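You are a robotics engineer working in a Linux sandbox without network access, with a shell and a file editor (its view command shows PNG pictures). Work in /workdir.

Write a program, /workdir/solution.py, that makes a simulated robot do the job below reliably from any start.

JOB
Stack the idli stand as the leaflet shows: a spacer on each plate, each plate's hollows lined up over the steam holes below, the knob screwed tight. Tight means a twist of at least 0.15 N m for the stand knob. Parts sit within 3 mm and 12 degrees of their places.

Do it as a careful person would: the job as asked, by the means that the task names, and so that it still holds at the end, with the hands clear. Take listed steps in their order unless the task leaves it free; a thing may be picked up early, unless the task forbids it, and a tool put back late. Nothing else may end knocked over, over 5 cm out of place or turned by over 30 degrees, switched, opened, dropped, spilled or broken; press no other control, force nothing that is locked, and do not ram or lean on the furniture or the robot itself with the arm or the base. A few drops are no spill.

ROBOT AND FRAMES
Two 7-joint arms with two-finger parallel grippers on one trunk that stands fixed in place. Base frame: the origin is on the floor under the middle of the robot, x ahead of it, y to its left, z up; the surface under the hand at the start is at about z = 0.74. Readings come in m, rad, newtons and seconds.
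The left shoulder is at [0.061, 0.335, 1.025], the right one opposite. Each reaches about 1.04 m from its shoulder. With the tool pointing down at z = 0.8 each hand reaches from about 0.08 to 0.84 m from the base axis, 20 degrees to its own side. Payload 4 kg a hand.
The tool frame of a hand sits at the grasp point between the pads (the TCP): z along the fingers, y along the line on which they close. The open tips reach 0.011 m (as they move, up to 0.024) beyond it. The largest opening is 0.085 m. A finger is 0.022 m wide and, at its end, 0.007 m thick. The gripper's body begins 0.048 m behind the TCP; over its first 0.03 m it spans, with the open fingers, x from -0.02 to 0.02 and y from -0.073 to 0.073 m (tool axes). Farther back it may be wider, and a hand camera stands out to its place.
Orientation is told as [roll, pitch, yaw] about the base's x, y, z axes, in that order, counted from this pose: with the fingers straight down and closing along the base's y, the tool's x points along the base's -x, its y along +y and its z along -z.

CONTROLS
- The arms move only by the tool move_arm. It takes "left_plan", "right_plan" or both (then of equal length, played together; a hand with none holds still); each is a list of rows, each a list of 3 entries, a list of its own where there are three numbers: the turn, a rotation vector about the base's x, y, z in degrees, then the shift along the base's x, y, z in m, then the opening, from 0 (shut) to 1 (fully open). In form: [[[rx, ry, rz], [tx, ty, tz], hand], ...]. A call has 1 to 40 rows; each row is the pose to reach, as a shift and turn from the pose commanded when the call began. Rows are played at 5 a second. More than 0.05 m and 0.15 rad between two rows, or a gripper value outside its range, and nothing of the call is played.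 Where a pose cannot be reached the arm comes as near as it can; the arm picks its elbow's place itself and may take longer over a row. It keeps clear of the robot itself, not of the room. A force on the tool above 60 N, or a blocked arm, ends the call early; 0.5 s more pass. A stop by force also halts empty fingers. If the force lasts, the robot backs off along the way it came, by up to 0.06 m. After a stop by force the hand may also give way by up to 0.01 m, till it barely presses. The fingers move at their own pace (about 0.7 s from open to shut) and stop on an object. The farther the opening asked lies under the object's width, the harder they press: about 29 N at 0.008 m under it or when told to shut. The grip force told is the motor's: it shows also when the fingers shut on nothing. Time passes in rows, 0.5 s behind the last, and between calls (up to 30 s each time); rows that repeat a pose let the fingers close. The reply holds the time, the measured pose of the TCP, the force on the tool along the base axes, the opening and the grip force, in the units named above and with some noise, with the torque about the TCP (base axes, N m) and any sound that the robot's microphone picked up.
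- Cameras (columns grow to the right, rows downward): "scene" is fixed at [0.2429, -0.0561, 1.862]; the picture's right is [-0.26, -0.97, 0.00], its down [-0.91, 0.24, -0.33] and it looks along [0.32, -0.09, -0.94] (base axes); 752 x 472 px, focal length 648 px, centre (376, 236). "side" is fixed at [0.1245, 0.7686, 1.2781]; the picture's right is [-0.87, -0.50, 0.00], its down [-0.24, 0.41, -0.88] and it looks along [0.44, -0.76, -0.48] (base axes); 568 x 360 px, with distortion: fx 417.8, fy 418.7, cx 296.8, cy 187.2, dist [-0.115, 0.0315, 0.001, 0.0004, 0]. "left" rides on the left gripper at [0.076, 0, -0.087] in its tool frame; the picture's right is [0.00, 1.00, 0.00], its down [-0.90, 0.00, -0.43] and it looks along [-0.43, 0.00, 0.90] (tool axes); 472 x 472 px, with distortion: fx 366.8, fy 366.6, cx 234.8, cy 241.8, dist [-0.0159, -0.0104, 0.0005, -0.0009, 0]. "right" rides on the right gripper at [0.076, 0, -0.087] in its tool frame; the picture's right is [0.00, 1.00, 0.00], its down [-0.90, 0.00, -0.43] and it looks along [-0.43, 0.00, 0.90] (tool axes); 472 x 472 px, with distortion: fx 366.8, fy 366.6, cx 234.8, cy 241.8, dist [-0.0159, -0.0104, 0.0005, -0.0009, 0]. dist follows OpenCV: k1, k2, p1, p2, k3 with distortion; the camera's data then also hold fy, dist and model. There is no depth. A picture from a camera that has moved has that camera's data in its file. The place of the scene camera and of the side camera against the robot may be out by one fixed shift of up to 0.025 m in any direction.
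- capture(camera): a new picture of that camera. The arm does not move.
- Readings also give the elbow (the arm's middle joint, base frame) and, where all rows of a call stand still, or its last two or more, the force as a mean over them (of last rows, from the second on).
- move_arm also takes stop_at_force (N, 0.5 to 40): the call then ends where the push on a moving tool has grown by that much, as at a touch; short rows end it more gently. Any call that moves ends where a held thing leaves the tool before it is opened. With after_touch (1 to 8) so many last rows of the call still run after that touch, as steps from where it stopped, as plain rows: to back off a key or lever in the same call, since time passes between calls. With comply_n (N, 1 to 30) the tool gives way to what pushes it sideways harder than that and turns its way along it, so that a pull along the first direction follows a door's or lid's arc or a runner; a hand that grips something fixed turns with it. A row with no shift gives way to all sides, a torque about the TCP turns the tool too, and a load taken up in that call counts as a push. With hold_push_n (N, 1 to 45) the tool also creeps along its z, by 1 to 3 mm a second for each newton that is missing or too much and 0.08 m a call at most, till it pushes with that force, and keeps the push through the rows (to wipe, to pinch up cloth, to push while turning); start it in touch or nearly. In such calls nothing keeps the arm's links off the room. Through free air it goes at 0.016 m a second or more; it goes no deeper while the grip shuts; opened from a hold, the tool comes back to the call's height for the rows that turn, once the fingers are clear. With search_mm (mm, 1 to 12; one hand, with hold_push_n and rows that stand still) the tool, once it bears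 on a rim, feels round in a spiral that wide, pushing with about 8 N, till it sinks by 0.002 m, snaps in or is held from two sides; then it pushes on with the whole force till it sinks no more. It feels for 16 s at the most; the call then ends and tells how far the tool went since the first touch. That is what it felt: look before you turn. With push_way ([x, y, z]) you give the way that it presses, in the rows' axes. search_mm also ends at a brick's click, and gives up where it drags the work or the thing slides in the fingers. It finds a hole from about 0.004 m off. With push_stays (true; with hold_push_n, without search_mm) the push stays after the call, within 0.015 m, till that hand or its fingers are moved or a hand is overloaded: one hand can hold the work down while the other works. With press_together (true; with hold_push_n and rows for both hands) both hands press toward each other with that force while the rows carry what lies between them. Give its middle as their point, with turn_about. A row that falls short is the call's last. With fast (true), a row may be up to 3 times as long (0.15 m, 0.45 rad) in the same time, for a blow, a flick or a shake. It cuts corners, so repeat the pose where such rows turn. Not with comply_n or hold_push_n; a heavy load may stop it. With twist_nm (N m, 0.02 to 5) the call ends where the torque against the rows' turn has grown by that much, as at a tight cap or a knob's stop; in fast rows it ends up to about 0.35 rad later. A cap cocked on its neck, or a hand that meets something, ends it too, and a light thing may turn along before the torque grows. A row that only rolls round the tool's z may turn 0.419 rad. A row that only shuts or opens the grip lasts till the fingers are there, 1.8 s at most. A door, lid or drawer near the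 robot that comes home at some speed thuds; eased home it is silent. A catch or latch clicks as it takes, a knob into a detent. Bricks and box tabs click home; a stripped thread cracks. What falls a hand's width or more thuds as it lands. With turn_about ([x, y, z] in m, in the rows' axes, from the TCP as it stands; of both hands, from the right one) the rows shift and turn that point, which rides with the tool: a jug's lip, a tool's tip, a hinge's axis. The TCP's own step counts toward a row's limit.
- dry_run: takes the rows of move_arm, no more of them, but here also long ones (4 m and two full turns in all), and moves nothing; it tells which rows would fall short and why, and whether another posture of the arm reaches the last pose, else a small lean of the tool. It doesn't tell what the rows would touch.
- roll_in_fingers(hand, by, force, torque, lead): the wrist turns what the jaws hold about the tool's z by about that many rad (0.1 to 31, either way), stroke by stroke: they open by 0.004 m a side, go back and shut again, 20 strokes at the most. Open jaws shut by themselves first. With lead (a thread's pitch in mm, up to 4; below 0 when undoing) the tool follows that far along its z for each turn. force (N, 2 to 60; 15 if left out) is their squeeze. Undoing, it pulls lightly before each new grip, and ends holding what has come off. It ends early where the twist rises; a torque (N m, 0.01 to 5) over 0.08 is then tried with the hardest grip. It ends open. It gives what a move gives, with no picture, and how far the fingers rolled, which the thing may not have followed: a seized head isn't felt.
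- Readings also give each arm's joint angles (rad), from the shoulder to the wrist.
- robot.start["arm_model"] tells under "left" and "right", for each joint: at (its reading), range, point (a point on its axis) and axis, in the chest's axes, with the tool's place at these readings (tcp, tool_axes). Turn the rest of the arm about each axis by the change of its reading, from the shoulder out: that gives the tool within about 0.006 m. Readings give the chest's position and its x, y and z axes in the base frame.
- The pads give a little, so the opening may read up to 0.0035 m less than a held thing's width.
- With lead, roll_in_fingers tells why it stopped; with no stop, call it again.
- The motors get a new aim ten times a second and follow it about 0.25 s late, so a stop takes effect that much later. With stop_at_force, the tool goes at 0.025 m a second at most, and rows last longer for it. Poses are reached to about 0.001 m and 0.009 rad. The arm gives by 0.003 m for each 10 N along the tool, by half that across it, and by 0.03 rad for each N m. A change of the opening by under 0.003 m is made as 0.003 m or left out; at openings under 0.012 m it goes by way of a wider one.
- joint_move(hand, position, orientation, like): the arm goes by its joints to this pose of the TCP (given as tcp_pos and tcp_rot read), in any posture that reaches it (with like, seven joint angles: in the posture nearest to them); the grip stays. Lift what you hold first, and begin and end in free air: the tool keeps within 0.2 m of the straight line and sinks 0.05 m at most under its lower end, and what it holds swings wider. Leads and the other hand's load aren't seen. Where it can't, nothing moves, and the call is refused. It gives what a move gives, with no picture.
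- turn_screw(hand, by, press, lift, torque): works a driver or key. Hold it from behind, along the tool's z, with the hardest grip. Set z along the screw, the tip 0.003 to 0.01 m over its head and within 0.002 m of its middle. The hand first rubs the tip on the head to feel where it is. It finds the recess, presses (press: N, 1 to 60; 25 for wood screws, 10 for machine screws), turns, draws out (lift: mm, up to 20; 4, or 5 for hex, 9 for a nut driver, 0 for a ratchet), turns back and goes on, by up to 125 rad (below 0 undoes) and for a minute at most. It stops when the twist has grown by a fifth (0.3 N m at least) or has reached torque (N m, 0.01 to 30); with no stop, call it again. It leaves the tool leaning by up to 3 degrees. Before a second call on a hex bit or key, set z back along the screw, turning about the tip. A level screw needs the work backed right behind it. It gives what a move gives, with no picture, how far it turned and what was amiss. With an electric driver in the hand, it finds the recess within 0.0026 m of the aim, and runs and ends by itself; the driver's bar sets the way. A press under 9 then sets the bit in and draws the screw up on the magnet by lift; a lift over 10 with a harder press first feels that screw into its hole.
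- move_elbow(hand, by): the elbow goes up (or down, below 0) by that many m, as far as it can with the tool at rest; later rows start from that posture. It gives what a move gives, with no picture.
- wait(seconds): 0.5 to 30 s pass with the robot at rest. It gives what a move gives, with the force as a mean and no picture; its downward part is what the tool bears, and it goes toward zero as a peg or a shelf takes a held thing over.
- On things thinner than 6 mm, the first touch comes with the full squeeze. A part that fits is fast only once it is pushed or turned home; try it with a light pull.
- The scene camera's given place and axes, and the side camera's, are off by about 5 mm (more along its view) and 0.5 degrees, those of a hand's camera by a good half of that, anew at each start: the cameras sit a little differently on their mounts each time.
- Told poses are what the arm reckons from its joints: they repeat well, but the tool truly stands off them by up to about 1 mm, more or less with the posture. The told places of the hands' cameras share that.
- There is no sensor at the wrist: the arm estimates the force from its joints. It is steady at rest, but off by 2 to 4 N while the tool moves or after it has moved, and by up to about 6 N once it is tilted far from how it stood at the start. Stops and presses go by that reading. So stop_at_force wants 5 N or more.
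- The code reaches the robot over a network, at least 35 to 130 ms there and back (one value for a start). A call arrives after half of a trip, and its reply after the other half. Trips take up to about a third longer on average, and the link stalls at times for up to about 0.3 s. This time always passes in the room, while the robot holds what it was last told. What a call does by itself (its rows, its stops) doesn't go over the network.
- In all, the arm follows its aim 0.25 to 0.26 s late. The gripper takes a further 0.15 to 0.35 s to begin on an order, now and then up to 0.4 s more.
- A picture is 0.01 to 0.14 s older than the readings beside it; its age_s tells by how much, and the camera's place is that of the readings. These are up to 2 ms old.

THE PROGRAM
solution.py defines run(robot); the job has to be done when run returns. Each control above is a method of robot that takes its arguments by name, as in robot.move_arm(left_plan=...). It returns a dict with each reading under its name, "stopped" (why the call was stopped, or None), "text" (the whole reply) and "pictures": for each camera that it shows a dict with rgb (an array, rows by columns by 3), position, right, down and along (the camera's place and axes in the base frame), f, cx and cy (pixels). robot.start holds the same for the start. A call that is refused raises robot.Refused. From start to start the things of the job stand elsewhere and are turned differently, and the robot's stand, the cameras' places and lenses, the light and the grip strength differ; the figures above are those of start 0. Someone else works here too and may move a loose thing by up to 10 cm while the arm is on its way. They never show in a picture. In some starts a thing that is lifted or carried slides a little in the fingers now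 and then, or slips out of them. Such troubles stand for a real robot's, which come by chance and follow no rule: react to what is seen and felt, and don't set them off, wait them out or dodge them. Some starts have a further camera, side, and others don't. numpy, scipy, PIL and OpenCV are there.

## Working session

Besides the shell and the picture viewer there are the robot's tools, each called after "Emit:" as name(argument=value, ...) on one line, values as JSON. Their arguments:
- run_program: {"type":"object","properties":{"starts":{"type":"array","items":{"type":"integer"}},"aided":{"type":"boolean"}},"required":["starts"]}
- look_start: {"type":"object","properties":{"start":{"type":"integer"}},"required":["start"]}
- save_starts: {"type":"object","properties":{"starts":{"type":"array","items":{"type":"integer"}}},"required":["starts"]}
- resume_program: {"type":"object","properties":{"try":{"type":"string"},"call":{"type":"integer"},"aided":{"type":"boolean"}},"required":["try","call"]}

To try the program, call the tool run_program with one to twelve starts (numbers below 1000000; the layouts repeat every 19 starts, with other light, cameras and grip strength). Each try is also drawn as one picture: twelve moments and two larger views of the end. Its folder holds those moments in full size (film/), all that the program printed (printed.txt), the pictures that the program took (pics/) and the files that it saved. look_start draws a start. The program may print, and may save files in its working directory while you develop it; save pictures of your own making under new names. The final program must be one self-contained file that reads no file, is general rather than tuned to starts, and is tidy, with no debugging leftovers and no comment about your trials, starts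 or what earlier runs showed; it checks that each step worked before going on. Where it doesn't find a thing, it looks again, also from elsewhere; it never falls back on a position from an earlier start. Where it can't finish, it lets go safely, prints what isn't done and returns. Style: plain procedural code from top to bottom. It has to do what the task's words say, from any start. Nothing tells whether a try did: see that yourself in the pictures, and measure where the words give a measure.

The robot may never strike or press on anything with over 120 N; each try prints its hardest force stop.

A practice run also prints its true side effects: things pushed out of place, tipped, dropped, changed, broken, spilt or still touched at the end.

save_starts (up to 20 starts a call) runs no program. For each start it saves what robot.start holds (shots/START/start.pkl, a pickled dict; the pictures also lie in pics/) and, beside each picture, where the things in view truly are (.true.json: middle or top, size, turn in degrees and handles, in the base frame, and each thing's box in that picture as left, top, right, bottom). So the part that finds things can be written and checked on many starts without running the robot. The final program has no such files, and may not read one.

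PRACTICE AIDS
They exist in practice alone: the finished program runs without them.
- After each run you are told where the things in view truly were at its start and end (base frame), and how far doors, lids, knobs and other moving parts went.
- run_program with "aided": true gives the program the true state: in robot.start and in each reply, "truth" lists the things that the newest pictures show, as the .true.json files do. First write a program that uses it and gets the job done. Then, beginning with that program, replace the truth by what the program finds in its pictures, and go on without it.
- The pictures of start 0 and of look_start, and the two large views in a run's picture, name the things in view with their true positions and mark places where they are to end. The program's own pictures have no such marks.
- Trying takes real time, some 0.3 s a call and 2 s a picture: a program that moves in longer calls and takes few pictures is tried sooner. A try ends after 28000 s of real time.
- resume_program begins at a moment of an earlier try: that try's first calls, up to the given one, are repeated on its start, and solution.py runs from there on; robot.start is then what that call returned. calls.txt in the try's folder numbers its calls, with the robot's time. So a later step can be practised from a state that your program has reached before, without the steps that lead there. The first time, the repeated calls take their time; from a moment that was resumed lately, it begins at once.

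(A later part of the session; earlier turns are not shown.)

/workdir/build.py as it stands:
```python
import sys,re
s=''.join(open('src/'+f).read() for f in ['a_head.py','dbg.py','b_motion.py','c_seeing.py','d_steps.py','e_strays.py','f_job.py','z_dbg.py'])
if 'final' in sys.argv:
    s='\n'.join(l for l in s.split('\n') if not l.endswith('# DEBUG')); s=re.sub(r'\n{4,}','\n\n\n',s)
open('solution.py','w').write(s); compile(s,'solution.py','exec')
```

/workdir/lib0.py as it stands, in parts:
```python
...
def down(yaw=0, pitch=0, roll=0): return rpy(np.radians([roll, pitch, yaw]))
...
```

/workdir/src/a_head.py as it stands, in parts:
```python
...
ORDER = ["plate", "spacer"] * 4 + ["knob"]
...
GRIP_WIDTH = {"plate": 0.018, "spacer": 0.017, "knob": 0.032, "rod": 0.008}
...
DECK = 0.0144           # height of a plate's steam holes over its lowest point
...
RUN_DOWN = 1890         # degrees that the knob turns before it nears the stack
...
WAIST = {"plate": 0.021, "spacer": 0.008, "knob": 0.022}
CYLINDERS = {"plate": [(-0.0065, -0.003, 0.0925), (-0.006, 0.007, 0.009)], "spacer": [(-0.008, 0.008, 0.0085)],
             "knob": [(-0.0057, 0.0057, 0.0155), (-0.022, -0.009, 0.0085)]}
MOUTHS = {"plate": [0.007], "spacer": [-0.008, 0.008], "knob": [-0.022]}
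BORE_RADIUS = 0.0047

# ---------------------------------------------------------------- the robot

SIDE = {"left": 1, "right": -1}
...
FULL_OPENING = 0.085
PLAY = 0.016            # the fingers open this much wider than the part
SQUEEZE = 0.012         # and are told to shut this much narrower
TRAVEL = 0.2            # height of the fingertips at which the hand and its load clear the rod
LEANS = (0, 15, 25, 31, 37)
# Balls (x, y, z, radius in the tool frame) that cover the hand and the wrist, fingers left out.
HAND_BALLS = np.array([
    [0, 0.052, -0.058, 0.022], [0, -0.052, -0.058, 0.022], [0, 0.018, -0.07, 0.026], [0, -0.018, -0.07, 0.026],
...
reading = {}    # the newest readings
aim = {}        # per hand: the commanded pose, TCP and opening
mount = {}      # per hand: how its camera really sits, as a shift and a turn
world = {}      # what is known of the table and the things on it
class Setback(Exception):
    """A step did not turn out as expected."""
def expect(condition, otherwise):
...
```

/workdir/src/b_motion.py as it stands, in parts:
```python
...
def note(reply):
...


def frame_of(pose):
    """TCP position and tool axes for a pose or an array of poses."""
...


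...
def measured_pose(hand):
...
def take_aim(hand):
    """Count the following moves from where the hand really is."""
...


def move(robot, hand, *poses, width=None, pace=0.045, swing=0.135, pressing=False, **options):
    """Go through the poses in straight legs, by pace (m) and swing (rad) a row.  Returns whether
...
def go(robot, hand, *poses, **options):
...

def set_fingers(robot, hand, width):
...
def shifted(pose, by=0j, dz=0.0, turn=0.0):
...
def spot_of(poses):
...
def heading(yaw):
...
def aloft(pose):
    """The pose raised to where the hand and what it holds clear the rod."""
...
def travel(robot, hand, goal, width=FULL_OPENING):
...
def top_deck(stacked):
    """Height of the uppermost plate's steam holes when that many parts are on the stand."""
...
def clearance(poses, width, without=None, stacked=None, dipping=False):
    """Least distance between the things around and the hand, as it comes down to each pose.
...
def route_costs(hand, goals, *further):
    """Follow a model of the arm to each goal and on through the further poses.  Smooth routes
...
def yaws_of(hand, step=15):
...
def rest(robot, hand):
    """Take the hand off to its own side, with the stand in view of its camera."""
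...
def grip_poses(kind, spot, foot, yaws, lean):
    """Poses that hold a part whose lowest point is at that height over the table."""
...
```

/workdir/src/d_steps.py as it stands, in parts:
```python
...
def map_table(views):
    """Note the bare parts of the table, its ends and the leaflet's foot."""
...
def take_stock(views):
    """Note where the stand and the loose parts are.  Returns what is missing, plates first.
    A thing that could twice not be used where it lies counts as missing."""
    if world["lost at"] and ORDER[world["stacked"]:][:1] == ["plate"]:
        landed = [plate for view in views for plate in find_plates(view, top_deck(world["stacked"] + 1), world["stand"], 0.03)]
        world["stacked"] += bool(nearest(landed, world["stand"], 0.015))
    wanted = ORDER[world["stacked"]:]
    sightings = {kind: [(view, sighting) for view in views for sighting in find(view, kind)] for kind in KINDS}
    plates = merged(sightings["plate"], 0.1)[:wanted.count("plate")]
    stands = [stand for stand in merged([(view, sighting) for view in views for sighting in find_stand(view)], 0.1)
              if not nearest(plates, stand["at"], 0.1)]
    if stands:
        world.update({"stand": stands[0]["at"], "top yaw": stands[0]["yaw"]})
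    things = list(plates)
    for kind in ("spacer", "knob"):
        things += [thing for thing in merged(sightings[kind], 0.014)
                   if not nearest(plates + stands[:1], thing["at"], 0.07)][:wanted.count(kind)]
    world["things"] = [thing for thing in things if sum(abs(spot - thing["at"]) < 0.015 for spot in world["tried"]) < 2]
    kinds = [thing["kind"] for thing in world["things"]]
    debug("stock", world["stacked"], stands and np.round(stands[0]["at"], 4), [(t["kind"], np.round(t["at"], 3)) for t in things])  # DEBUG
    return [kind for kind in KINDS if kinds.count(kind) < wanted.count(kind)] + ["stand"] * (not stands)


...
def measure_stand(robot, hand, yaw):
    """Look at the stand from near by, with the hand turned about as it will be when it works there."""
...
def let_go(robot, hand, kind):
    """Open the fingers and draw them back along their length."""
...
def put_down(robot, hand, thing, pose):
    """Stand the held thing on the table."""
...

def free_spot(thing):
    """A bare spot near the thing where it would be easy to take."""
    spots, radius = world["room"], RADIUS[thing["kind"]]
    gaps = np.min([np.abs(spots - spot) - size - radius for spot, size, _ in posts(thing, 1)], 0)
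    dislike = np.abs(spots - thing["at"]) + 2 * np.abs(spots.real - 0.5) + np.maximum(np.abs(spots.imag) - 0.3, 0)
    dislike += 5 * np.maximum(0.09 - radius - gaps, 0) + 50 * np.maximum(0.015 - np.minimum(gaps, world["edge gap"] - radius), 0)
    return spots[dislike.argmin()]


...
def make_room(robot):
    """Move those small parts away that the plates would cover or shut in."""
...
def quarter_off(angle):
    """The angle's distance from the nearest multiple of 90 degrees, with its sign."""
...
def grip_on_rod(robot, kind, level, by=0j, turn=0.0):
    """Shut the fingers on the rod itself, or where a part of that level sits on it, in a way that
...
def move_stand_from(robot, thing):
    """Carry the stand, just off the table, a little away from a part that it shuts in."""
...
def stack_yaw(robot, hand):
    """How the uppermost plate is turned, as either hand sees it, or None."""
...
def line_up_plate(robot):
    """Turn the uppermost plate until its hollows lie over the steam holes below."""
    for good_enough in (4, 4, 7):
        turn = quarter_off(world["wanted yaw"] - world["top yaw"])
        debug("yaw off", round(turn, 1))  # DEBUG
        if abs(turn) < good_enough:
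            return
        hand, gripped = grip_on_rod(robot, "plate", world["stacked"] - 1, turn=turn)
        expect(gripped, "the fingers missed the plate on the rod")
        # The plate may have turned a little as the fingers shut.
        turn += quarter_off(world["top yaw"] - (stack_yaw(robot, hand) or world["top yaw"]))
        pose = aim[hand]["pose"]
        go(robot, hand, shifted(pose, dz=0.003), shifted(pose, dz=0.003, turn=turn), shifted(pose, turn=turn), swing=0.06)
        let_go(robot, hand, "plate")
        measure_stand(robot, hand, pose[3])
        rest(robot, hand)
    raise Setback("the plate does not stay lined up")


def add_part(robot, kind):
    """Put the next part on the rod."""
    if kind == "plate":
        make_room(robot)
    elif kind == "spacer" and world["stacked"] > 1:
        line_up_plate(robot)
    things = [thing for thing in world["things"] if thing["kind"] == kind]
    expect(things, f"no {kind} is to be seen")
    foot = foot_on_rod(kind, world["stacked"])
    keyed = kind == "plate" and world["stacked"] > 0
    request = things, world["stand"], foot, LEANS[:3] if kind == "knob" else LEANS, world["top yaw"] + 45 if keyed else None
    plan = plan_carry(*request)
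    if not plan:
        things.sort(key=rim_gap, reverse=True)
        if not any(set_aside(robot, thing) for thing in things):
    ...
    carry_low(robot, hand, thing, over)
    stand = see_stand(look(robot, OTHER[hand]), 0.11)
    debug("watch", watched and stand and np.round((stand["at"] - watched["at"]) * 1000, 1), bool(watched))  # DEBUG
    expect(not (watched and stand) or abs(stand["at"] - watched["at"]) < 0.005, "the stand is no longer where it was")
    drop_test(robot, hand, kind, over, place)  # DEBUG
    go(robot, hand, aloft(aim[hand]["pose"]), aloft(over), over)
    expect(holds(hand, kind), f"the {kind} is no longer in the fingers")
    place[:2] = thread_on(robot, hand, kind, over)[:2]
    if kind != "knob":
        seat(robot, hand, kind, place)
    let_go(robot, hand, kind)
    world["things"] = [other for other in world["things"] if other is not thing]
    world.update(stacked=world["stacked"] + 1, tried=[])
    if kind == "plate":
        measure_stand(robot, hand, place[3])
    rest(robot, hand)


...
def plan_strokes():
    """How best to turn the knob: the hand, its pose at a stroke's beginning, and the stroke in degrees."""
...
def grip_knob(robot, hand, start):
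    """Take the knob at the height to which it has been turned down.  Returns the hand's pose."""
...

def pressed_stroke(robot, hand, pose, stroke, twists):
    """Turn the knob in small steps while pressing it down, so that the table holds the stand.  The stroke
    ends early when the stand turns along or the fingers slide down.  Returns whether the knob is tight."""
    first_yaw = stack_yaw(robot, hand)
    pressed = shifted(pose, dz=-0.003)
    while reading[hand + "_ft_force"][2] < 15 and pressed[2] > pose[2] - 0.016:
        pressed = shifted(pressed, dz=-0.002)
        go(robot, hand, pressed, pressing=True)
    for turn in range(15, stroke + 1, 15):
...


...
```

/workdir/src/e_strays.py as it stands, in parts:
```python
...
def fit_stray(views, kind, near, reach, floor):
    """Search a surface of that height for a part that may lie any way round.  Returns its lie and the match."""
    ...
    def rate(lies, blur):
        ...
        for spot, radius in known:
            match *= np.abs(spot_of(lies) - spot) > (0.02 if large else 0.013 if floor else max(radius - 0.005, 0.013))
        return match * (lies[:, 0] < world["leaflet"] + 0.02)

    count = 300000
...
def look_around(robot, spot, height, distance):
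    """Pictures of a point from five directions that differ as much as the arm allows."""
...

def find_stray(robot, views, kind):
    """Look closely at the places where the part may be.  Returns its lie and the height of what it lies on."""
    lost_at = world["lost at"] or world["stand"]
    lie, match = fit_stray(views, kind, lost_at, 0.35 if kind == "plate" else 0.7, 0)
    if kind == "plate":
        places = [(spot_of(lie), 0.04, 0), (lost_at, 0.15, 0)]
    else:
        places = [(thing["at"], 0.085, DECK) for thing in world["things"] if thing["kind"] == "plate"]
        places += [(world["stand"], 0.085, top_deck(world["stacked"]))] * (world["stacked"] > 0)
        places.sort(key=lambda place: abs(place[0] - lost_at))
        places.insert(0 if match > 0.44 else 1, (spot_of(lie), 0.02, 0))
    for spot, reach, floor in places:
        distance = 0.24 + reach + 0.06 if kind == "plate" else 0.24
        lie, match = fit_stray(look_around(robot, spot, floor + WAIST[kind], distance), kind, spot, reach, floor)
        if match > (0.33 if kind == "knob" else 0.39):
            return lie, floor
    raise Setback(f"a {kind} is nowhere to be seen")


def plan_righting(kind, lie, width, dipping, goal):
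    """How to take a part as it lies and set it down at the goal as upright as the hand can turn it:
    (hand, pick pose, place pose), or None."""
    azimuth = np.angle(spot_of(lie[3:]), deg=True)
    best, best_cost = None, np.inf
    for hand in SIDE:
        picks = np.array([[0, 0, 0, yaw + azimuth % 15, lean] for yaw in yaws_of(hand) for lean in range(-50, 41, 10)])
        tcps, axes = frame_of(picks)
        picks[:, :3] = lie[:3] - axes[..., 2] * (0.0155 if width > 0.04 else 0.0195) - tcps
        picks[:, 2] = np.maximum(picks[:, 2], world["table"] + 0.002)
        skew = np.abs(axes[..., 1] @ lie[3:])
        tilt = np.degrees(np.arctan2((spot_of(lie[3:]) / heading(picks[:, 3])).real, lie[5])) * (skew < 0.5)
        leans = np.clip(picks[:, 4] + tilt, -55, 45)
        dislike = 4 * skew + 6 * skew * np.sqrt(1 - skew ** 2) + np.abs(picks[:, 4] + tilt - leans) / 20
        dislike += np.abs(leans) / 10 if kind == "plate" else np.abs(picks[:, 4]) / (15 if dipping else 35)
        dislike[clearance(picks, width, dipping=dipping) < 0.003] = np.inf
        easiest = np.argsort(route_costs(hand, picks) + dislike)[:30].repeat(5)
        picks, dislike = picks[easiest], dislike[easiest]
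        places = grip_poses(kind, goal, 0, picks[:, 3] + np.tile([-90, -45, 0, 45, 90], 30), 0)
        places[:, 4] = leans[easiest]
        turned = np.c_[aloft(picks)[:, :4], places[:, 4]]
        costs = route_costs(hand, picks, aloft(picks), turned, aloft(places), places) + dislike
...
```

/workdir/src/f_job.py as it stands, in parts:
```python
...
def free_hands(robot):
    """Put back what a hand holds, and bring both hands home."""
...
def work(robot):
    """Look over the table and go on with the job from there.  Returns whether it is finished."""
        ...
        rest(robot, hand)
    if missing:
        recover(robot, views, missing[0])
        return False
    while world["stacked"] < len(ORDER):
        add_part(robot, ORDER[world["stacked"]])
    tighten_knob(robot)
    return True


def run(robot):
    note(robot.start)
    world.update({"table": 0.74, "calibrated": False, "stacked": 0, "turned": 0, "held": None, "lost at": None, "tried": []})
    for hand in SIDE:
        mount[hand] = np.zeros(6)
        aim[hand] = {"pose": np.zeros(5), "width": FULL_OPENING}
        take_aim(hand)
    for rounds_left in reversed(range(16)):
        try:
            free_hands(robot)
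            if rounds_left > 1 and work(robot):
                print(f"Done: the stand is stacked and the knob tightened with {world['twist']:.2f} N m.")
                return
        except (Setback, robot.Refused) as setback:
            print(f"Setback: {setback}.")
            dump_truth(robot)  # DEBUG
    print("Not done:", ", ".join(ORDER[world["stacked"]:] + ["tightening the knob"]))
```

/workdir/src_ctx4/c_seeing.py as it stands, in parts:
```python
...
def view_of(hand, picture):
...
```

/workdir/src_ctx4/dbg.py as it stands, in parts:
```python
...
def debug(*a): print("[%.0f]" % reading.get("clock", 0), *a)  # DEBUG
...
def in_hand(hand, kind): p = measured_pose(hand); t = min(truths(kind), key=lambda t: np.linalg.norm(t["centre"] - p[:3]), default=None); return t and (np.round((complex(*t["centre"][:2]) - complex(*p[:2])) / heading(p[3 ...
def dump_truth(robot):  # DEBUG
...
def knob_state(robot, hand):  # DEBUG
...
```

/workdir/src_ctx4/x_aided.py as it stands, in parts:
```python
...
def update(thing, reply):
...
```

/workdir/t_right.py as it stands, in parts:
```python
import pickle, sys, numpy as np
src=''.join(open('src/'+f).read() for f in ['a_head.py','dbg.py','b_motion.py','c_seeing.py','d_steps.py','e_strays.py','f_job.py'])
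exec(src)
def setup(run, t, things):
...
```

```bash
cd /workdir && cat > ed.py <<'E'
def sub(path, old, new):
    s=open(path).read(); assert s.count(old)==1, (path, old, s.count(old)); open(path,'w').write(s.replace(old,new))
def between(path, a, b, new):
    s=open(path).read(); i=s.index(a); j=s.index(b,i) if b else len(s); open(path,'w').write(s[:i]+new+s[j:])
A,B,C,D,E,F=['src/'+f for f in ('a_head.py','b_motion.py','c_seeing.py','d_steps.py','e_strays.py','f_job.py')]
E
python - <<'E'
from ed import *
between(D,'def pressed_stroke',None,'''def idle_twist(robot, hand, start, stroke):
    """What the arm reads as twist when it makes the stroke with nothing in its fingers."""
    twists = []
    for turn in np.linspace(0, stroke, 15)[1:]:
        go(robot, hand, shifted(start, turn=-turn))
        twists.append(reading[hand + "_torque"][2])
    debug("idle", np.round(twists, 2), np.mean(twists))  # DEBUG
    return np.mean(twists)


def pressed_stroke(robot, hand, pose, stroke, idle):
    """Turn the knob in small steps while pressing it down, so that the table holds the stand.  The stroke
    ends early when the stand turns along or the fingers slide down.  Returns whether the knob is tight."""
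    first_yaw, twists = stack_yaw(robot, hand), world["twists"]
    pressed = shifted(pose, dz=-0.003)
    while reading[hand + "_ft_force"][2] < 15 and pressed[2] > pose[2] - 0.016:
        pressed = shifted(pressed, dz=-0.002)
        go(robot, hand, pressed, pressing=True)
    for turn in range(15, stroke + 1, 15):
        go(robot, hand, shifted(pressed, turn=-turn), pressing=True)
        world["turned"] += 15
        twists.append(reading[hand + "_torque"][2] - idle)
        yaw = stack_yaw(robot, hand) if np.mean(twists[-2:]) > 0.05 else None
        dragged = None not in (first_yaw, yaw) and (first_yaw - yaw + 10) % 90 - 10 > 5
        debug("step", world["turned"], reading[hand + "_ft_force"], round(twists[-1], 2), round(measured_pose(hand)[2], 4), yaw and first_yaw and round((first_yaw - yaw + 10) % 90 - 10, 1))  # DEBUG
        tight = np.mean(twists[-7:]) > 0.27 or dragged and np.mean(twists[-3:]) > 0.19
        if tight or dragged or turn > 30 and reading[hand + "_ft_force"][2] < 9:
            break
    go(robot, hand, shifted(pose, turn=-turn), pace=0.003, pressing=True)
    return tight


def tighten_knob(robot):
    """Run the knob down the thread in strokes, then tighten it."""
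    hand, start, stroke = plan_strokes()
    measure_stand(robot, hand, start[3])
    start[:2] = world["stand"].real, world["stand"].imag
    travel(robot, hand, shifted(start, dz=0.035), width=GRIP_WIDTH["knob"] + PLAY)
    idle = idle_twist(robot, hand, shifted(start, dz=0.035), stroke)
    go(robot, hand, shifted(start, dz=0.035))
    go(robot, hand, start, pace=0.008)
    world["twists"] = [0.0] * 7
    while world["turned"] < RUN_DOWN + 1500:
        pose = grip_knob(robot, hand, start)
        if world["turned"] < RUN_DOWN:
            turn = min(stroke, RUN_DOWN - world["turned"])
            go(robot, hand, shifted(pose, dz=-0.004), shifted(pose, dz=-0.004, turn=-turn), pressing=True)
            world["turned"] += turn
            debug("free", world["turned"], reading[hand + "_ft_force"], round(reading[hand + "_torque"][2] - idle, 2))  # DEBUG
            go(robot, hand, shifted(pose, turn=-turn), pressing=True)
        elif pressed_stroke(robot, hand, pose, stroke, idle):
            let_go(robot, hand, "knob")
            knob_state(robot, hand)  # DEBUG
            rest(robot, hand)
            return
        start[:2] = measured_pose(hand)[:2] if world["turned"] > RUN_DOWN else start[:2]
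        set_fingers(robot, hand, GRIP_WIDTH["knob"] + PLAY)
        knob_state(robot, hand) if world["turned"] >= RUN_DOWN else 0  # DEBUG
    raise Setback("the knob does not get tight")

''')
sub(D,'''    if kind == "plate":
        make_room(robot)
    elif kind == "spacer" and world["stacked"] > 1:
        line_up_plate(robot)
''','''    if world["stacked"] > 2:
        line_up_plate(robot)
    if kind == "plate":
        make_room(robot)
''')
sub(D,'''grip_on_rod(robot, "plate", world["stacked"] - 1, turn=turn)''','''grip_on_rod(robot, "plate", (world["stacked"] - 1) // 2 * 2, turn=turn)''')
sub(D,'''    if stands:
        world.update''','''    if stands:
        if "wanted yaw" in world and abs(stands[0]["at"] - world["stand"]) > 0.02:
            world["wanted yaw"] += quarter_off(stands[0]["yaw"] - world["top yaw"])
        world.update''')
E
grep -n "wanted yaw" src/*.py
```

```text
src/d_steps.py:69:        if "wanted yaw" in world and abs(stands[0]["at"] - world["stand"]) > 0.02:
src/d_steps.py:70:            world["wanted yaw"] += quarter_off(stands[0]["yaw"] - world["top yaw"])
src/d_steps.py:329:        turn = quarter_off(world["wanted yaw"] - world["top yaw"])
src/d_steps.py:369:        world["wanted yaw"] = world["top yaw"] + 45
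src/d_steps.py:370:        place[3] += quarter_off(world["wanted yaw"] - thing["yaw"] - place[3] + pick[3])
```

```bash
cd /workdir && python - <<'E'
from ed import *
sub(D,'''        if "wanted yaw" in world and abs(stands[0]["at"] - world["stand"]) > 0.02:
            world["wanted yaw"] += quarter_off(stands[0]["yaw"] - world["top yaw"])
''','''        if world["stacked"] and abs(stands[0]["at"] - world["stand"]) > 0.02:
            world["wanted yaws"] += quarter_off(stands[0]["yaw"] - world["top yaw"])
''')
sub(D,'''    for good_enough in (4, 4, 7):
        turn = quarter_off(world["wanted yaw"] - world["top yaw"])
''','''    level = (world["stacked"] - 1) // 2 * 2
    for good_enough in (4 if level == world["stacked"] - 1 else 7, 4, 7):
        turn = quarter_off(world["wanted yaws"][level] - world["top yaw"])
''')
sub(D,'(world["stacked"] - 1) // 2 * 2, turn=turn)','level, turn=turn)')
sub(D,'''        world["wanted yaw"] = world["top yaw"] + 45
        place[3] += quarter_off(world["wanted yaw"] - thing["yaw"] - place[3] + pick[3])
''','''        world["wanted yaws"][world["stacked"]] = world["top yaw"] + 45
        place[3] += quarter_off(world["top yaw"] + 45 - thing["yaw"] - place[3] + pick[3])
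''')
sub(E,'''        return match * (lies[:, 0] < world["leaflet"] + 0.02)
''','''        return match * (lies[:, 0] > world["room"].real.min() - 0.02) * (lies[:, 0] < world["leaflet"] + 0.02)
''')
sub(E,'''            match *= np.abs(spot_of(lies) - spot) > (0.02 if large else 0.013 if floor else max(radius - 0.005, 0.013))
''','''            match *= np.abs(spot_of(lies) - spot) > (0.02 if large else 0.013 if floor else max(radius - 0.015, 0.013))
''')
sub(E,'''    if kind != "knob":
        lie[3:] *= np.sign(lie[5])
''','''    if kind == "plate":
        lie[3:] *= np.sign(lie[5])
''')
between(E,'def find_stray',None,'''def find_stray(robot, views, kind):
    """Look closely at the places where the part may be.  Returns its lie and the height of what it lies on, or None."""
    lost_at = world["lost at"] or world["stand"]
    lie, match = fit_stray(views, kind, lost_at, 0.35 if kind == "plate" else 0.7, 0)
    if kind == "plate":
        places = [(spot_of(lie), 0.04, 0), (lost_at, 0.15, 0)]
    else:
        places = [(thing["at"], 0.085, DECK) for thing in world["things"] if thing["kind"] == "plate"]
        places += [(world["stand"], 0.085, top_deck(world["stacked"]))] * (world["stacked"] > 0)
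        places.sort(key=lambda place: abs(place[0] - lost_at))
        places.insert(0 if match > 0.44 else 1, (spot_of(lie), 0.02, 0))
    best, best_match = None, LIKENESS[kind] - 0.07
    for spot, reach, floor in places:
        distance = 0.3 + reach if kind == "plate" else 0.24
        lie, match = fit_stray(look_around(robot, spot, floor + WAIST[kind], distance), kind, spot, reach, floor)
        if match > best_match:
            best, best_match = (lie, floor), match
        if match > LIKENESS[kind]:
            break
    return best


def righting_route(picks, places):
    """The poses in the air between taking a part and setting it down the other way up."""
    leans = np.clip(places[..., 4:], -15, 15)
    return [aloft(picks), *(np.concatenate([aloft(poses)[..., :4], leans], -1) for poses in (picks, places)), aloft(places)]


def plan_righting(kind, lie, width, dipping, goal):
    """How to take a part as it lies and set it down at the goal as upright as the hand can turn it:
    (hand, pick pose, place pose), or None.  What stays lying is put down crosswise, where the wrist leans best."""
    azimuth = np.angle(spot_of(lie[3:]), deg=True)
    best, best_cost = None, np.inf
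    for hand, up in itertools.product(SIDE, [lie[3:], -lie[3:]] if kind == "spacer" else [lie[3:]]):
        picks = np.array([[0, 0, 0, yaw + azimuth % 15, lean] for yaw in yaws_of(hand) for lean in range(-50, 41, 10)])
        tcps, axes = frame_of(picks)
        picks[:, :3] = lie[:3] - axes[..., 2] * (0.0155 if width > 0.04 else 0.0195) - tcps
        picks[:, 2] = np.maximum(picks[:, 2], world["table"] + 0.002)
        skew = np.abs(axes[..., 1] @ up)
        tilt = np.degrees(np.arctan2((spot_of(up) / heading(picks[:, 3])).real, up[2]))
        leans = np.clip(picks[:, 4] + tilt * (skew < 0.5), -55, 45)
        remaining = np.where(skew < 0.5, np.abs(picks[:, 4] + tilt - leans), 90)
        dislike = 2 * skew + 8 * skew * np.sqrt(1 - skew ** 2) + remaining / 20 + 3 * (remaining > TIPPING[kind])
        dislike += np.abs(leans) / 10 if kind == "plate" else np.abs(picks[:, 4]) / (15 if dipping else 35)
        dislike[clearance(picks, width, dipping=dipping) < 0.003] = np.inf
        easiest = np.argsort(route_costs(hand, picks) + dislike)[:20].repeat(7)
        picks, dislike = picks[easiest], dislike[easiest]
        turns = np.tile(np.arange(-90, 91, 30), 20)
        places = grip_poses(kind, goal, 0, picks[:, 3] + turns, 0)
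        places[:, 4] = leans[easiest]
        dislike += 3 * (remaining[easiest] > TIPPING[kind]) * np.abs(heading(azimuth + turns).real)
        dislike[clearance(places, width) < 0.005] = np.inf
        costs = route_costs(hand, picks, *righting_route(picks, places), places) + dislike
        if costs.min() < best_cost:
            best, best_cost = (hand, picks[costs.argmin()], places[costs.argmin()]), costs.min()
    debug("righting", round(best_cost, 2), best)  # DEBUG
    return best


def right_stray(robot, kind, lie, floor):
    """Take a part as it lies and stand it on a bare spot of the table."""
    thing, width = {"kind": kind, "at": spot_of(lie)}, GRIP_WIDTH[kind]
    if kind == "knob" and floor and lie[5] < -0.5:
        low, high, neck_radius = CYLINDERS["knob"][1]
        lie, width = np.r_[lie[:3] + lie[3:] * (low + high) / 2, lie[3:]], 2 * neck_radius
    opening = width + (0.011 if floor else PLAY)
    plan = plan_righting(kind, lie, opening, floor > 0, free_spot(thing, 0.16))
    if not plan:
        move_stand_from(robot, thing)
    hand, pick, place = plan
    travel(robot, hand, shifted(pick, dz=0.03), width=opening)
    if not move(robot, hand, pick, pace=0.003, stop_at_force=6):
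        move(robot, hand, shifted(aim[hand]["pose"], dz=0.001))
    debug("down", (measured_pose(hand) - pick)[:3] * 1000)  # DEBUG
    set_fingers(robot, hand, width - SQUEEZE)
    debug("gripped", reading[hand + "_width"], in_hand(hand, kind))  # DEBUG
    expect(reading[hand + "_width"] > width - 0.005, f"the fingers missed the {kind}")
    world.update({"lost at": thing["at"], "tried": []})
    lifted = shifted(pick, dz=0.02)
    if kind == "plate" and abs(thing["at"] - world["stand"]) > 0.02:
        lifted = shifted(lifted, 0.025 * heading(np.angle(thing["at"] - world["stand"], deg=True)))
    move(robot, hand, lifted, pace=0.008)
    move(robot, hand, *righting_route(lifted, place), shifted(place, dz=0.025))
    put_down(robot, hand, thing, place)
    world["lost at"] = thing["at"]


def recover(robot, views, kind):
    """Deal with a part that is neither counted on the stand nor standing ready on the table.
    Returns whether it was found."""
    expect(kind != "stand", "the stand is not to be seen")
    lost_over_rod = world["lost at"] and abs(world["lost at"] - world["stand"]) < 0.03
    if kind != "plate" and kind == ORDER[world["stacked"]] and lost_over_rod:
        hand, on_rod = grip_on_rod(robot, kind, world["stacked"])
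        debug("probe", on_rod, reading[hand + "_width"])  # DEBUG
        let_go(robot, hand, kind)
        if on_rod:
            world["stacked"] += 1
            return True
        rest(robot, hand)
    stray = find_stray(robot, views, kind)
    if stray:
        right_stray(robot, kind, *stray)
    return bool(stray)

''')
sub(A,'''BORE_RADIUS = 0.0047
''','''BORE_RADIUS = 0.0047
LIKENESS = {"plate": 0.45, "spacer": 0.45, "knob": 0.38}    # share of its edges by which a part is known for sure
TIPPING = {"plate": 60, "spacer": 30, "knob": 18}           # tilt in degrees from which a part rights itself
''')
sub(D,'''def free_spot(thing):
    """A bare spot near the thing where it would be easy to take."""''','''def free_spot(thing, elbow_room=0.09):
    """A bare spot near the thing where it would be easy to take."""''')
sub(D,'np.maximum(0.09 - radius - gaps, 0)','np.maximum(elbow_room - radius - gaps, 0)')
between(F,'    if missing:',None,'''    if missing:
        if recover(robot, views, missing[0]):
            return False
        # After a second vain search the work goes on: the part may lie under one of the loose plates.
        world["vain searches"] += 1
        expect(world["vain searches"] > 1, f"a {missing[0]} is nowhere to be seen")
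    while world["stacked"] < len(ORDER):
        add_part(robot, ORDER[world["stacked"]])
    tighten_knob(robot)
    return True


def run(robot):
    note(robot.start)
    world.update({"table": 0.74, "calibrated": False, "stacked": 0, "wanted yaws": np.zeros(len(ORDER)), "turned": 0,
                  "held": None, "lost at": None, "tried": [], "vain searches": 0})
    for hand in SIDE:
        mount[hand] = np.zeros(6)
        aim[hand] = {"pose": np.zeros(5), "width": FULL_OPENING}
        take_aim(hand)
    attempts = []
    while attempts.count(world["stacked"]) < ATTEMPTS + 2:
        attempts.append(world["stacked"])
        try:
            free_hands(robot)
            if attempts.count(world["stacked"]) <= ATTEMPTS and work(robot):
                print(f"Done: the stand is stacked and the knob tightened with {np.mean(world['twists'][-3:]):.2f} N m.")
                return
        except (Setback, robot.Refused) as setback:
            print(f"Setback: {setback}.")
            dump_truth(robot)  # DEBUG
    print("Not done:", ", ".join(ORDER[world["stacked"]:] + ["tightening the knob"]))
''')
sub(A,'''LEANS = (0, 15, 25, 31, 37)
''','''LEANS = (0, 15, 25, 31, 37)
ATTEMPTS = 6            # at one step, before the job is given up
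''')
E
cat > t_right2.py <<'E'
from t_right import *
import time
L=setup('023_start9',2516,[('plate',0.68+0.516j),('spacer',0.534+0.363j),('knob',0.486+0.007j)])
# rest state
e=[e for e in L if e['tag']=='add_part'][-1]
e=[e for e in L if e['tag']=='measure_stand'][-1]
reading.update(e['reading'])
for hand in SIDE: take_aim(hand)
import cv2
views=[]
for e in L[:8]:
    e['pic']['rgb']=cv2.imdecode(e['pic']['png'],1); views.append(view_of(e['hand'],e['pic']))
map_table(views); print(world['room'].real.min(), world['room'].real.max())
for at in (0.5-0.1j,0.552-0.067j,0.4+0.2j,0.65-0.3j):
  for az in (0,34,60,90,135):
    lie=np.array([at.real,at.imag,0.7488,np.cos(np.radians(az)),np.sin(np.radians(az)),0.01]); t=time.time()
    print(at,az,end=' '); plan_righting('spacer',lie,0.033,False,free_spot(dict(kind='spacer',at=at),0.16))
print(time.time()-t)
E
python t_right2.py | sed 's/array//g; s/  */ /g'
```

```text
0.15 0.8050000000000006
(0.5-0.1j) 0 [449] righting 1.76 ('right', ([ 0.508 , -0.1 , 0.7416, -180. , 20. ]), ([ 0.5 , -0.17 , 0.7425, -240. , -55. ]))
(0.5-0.1j) 34 [449] righting 2.0 ('right', ([ 0.5035, -0.0976, 0.744 , -146. , 10. ]), ([ 0.5 , -0.17 , 0.7425, -236. , -55. ]))
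(0.5-0.1j) 60 [449] righting 2.15 ('right', ([ 0.504 , -0.093 , 0.7416, -300. , -20. ]), ([ 0.5 , -0.17 , 0.7425, -270. , 45. ]))
(0.5-0.1j) 90 [449] righting 1.61 ('right', ([ 0.5 , -0.1051, 0.7415, -270. , 40. ]), ([ 0.5 , -0.17 , 0.7425, -240. , -50.5729]))
(0.5-0.1j) 135 [449] righting 1.55 ('right', ([ 0.5036, -0.1036, 0.7415, -225. , 40. ]), ([ 0.5 , -0.17 , 0.7425, -225. , -50.5729]))
(0.552-0.067j) 0 [449] righting 1.98 ('right', ([ 0.5562, -0.067 , 0.744 , -180. , 10. ]), ([ 0.5 , -0.17 , 0.7425, -240. , -55. ]))
(0.552-0.067j) 34 [449] righting 3.41 ('right', ([ 0.5485, -0.0694, 0.744 , -326. , 10. ]), ([ 0.5 , -0.17 , 0.7425, -266. , -55. ]))
(0.552-0.067j) 60 [449] righting 2.03 ('right', ([ 0.5499, -0.0707, 0.744 , -300. , 10. ]), ([ 0.5 , -0.17 , 0.7425, -240. , -55. ]))
(0.552-0.067j) 90 [449] righting 1.6 ('right', ([ 0.552 , -0.0721, 0.7415, -270. , 40. ]), ([ 0.5 , -0.17 , 0.7425, -240. , -50.5729]))
(0.552-0.067j) 135 [449] righting 1.56 ('right', ([ 0.5567, -0.0717, 0.7415, -225. , 30. ]), ([ 0.5 , -0.17 , 0.7425, -225. , -55. ]))
(0.4+0.2j) 0 [449] righting 1.64 ('left', ([ 0.4067, 0.2 , 0.7415, 180. , 30. ]), ([ 0.46 , 0.205 , 0.7425, 90. , -55. ]))
(0.4+0.2j) 34 [449] righting 1.87 ('left', ([ 0.4042, 0.2028, 0.7415, 214. , 40. ]), ([ 0.46 , 0.205 , 0.7425, 244. , -49.4271]))
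(0.4+0.2j) 60 [449] righting 1.76 ('left', ([ 0.3975, 0.1956, 0.7415, 60. , 40. ]), ([ 0.46 , 0.205 , 0.7425, 90. , -50.5729]))
(0.4+0.2j) 90 [449] righting 1.72 ('left', ([ 0.4 , 0.1949, 0.7415, 90. , 40. ]), ([ 0.46 , 0.205 , 0.7425, 90. , -50.5729]))
(0.4+0.2j) 135 [449] righting 1.8 ('left', ([ 0.4047, 0.1953, 0.7415, 135. , 30. ]), ([ 0.46 , 0.205 , 0.7425, 75. , -55. ]))
(0.65-0.3j) 0 [449] righting 2.22 ('right', ([ 0.6542, -0.3 , 0.744 , -180. , 10. ]), ([ 0.5 , -0.3 , 0.7425, -270. , -55. ]))
(0.65-0.3j) 34 [449] righting 2.11 ('right', ([ 0.6433, -0.3045, 0.7416, -326. , 20. ]), ([ 0.5 , -0.3 , 0.7425, -266. , -55. ]))
(0.65-0.3j) 60 [449] righting 1.68 ('right', ([ 0.6475, -0.3044, 0.7415, -300. , 40. ]), ([ 0.5 , -0.3 , 0.7425, -270. , -50.5729]))
(0.65-0.3j) 90 [449] righting 1.59 ('right', ([ 0.65 , -0.3051, 0.7415, -270. , 40. ]), ([ 0.5 , -0.3 , 0.7425, -270. , -50.5729]))
(0.65-0.3j) 135 [449] righting 1.92 ('right', ([ 0.6453, -0.2953, 0.7415, -45. , 30. ]), ([ 0.5 , -0.3 , 0.7425, -105. , -55. ]))
1.209564447402954<string>:1223: RuntimeWarning: invalid value encountered in sqrt
```

```bash
cd /workdir && python - <<'E'
from ed import *
sub(E,'''(lies[:, 0] > world["room"].real.min() - 0.02) * (lies''','''(np.abs(spot_of(lies)) > 0.23) * (lies''')
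sub(E,'skew = np.abs(axes[..., 1] @ up)','skew = np.abs(axes[..., 1] @ up).clip(0, 1)')
E
cat > src/z_cfg.py <<'E'
SEED = 2
def LEVELS(rnd): return [rnd.choice([1, 3, 5, 7]), 8]
def SHARE(rnd, kind): return rnd.uniform(0.0, 0.25) if rnd.random() < 0.5 else rnd.uniform(0.45, 1.2)
E
python build.py; cat src/z_drop.py src/z_cfg.py >> solution.py; python -m py_compile solution.py
```

```text
(no output)
```

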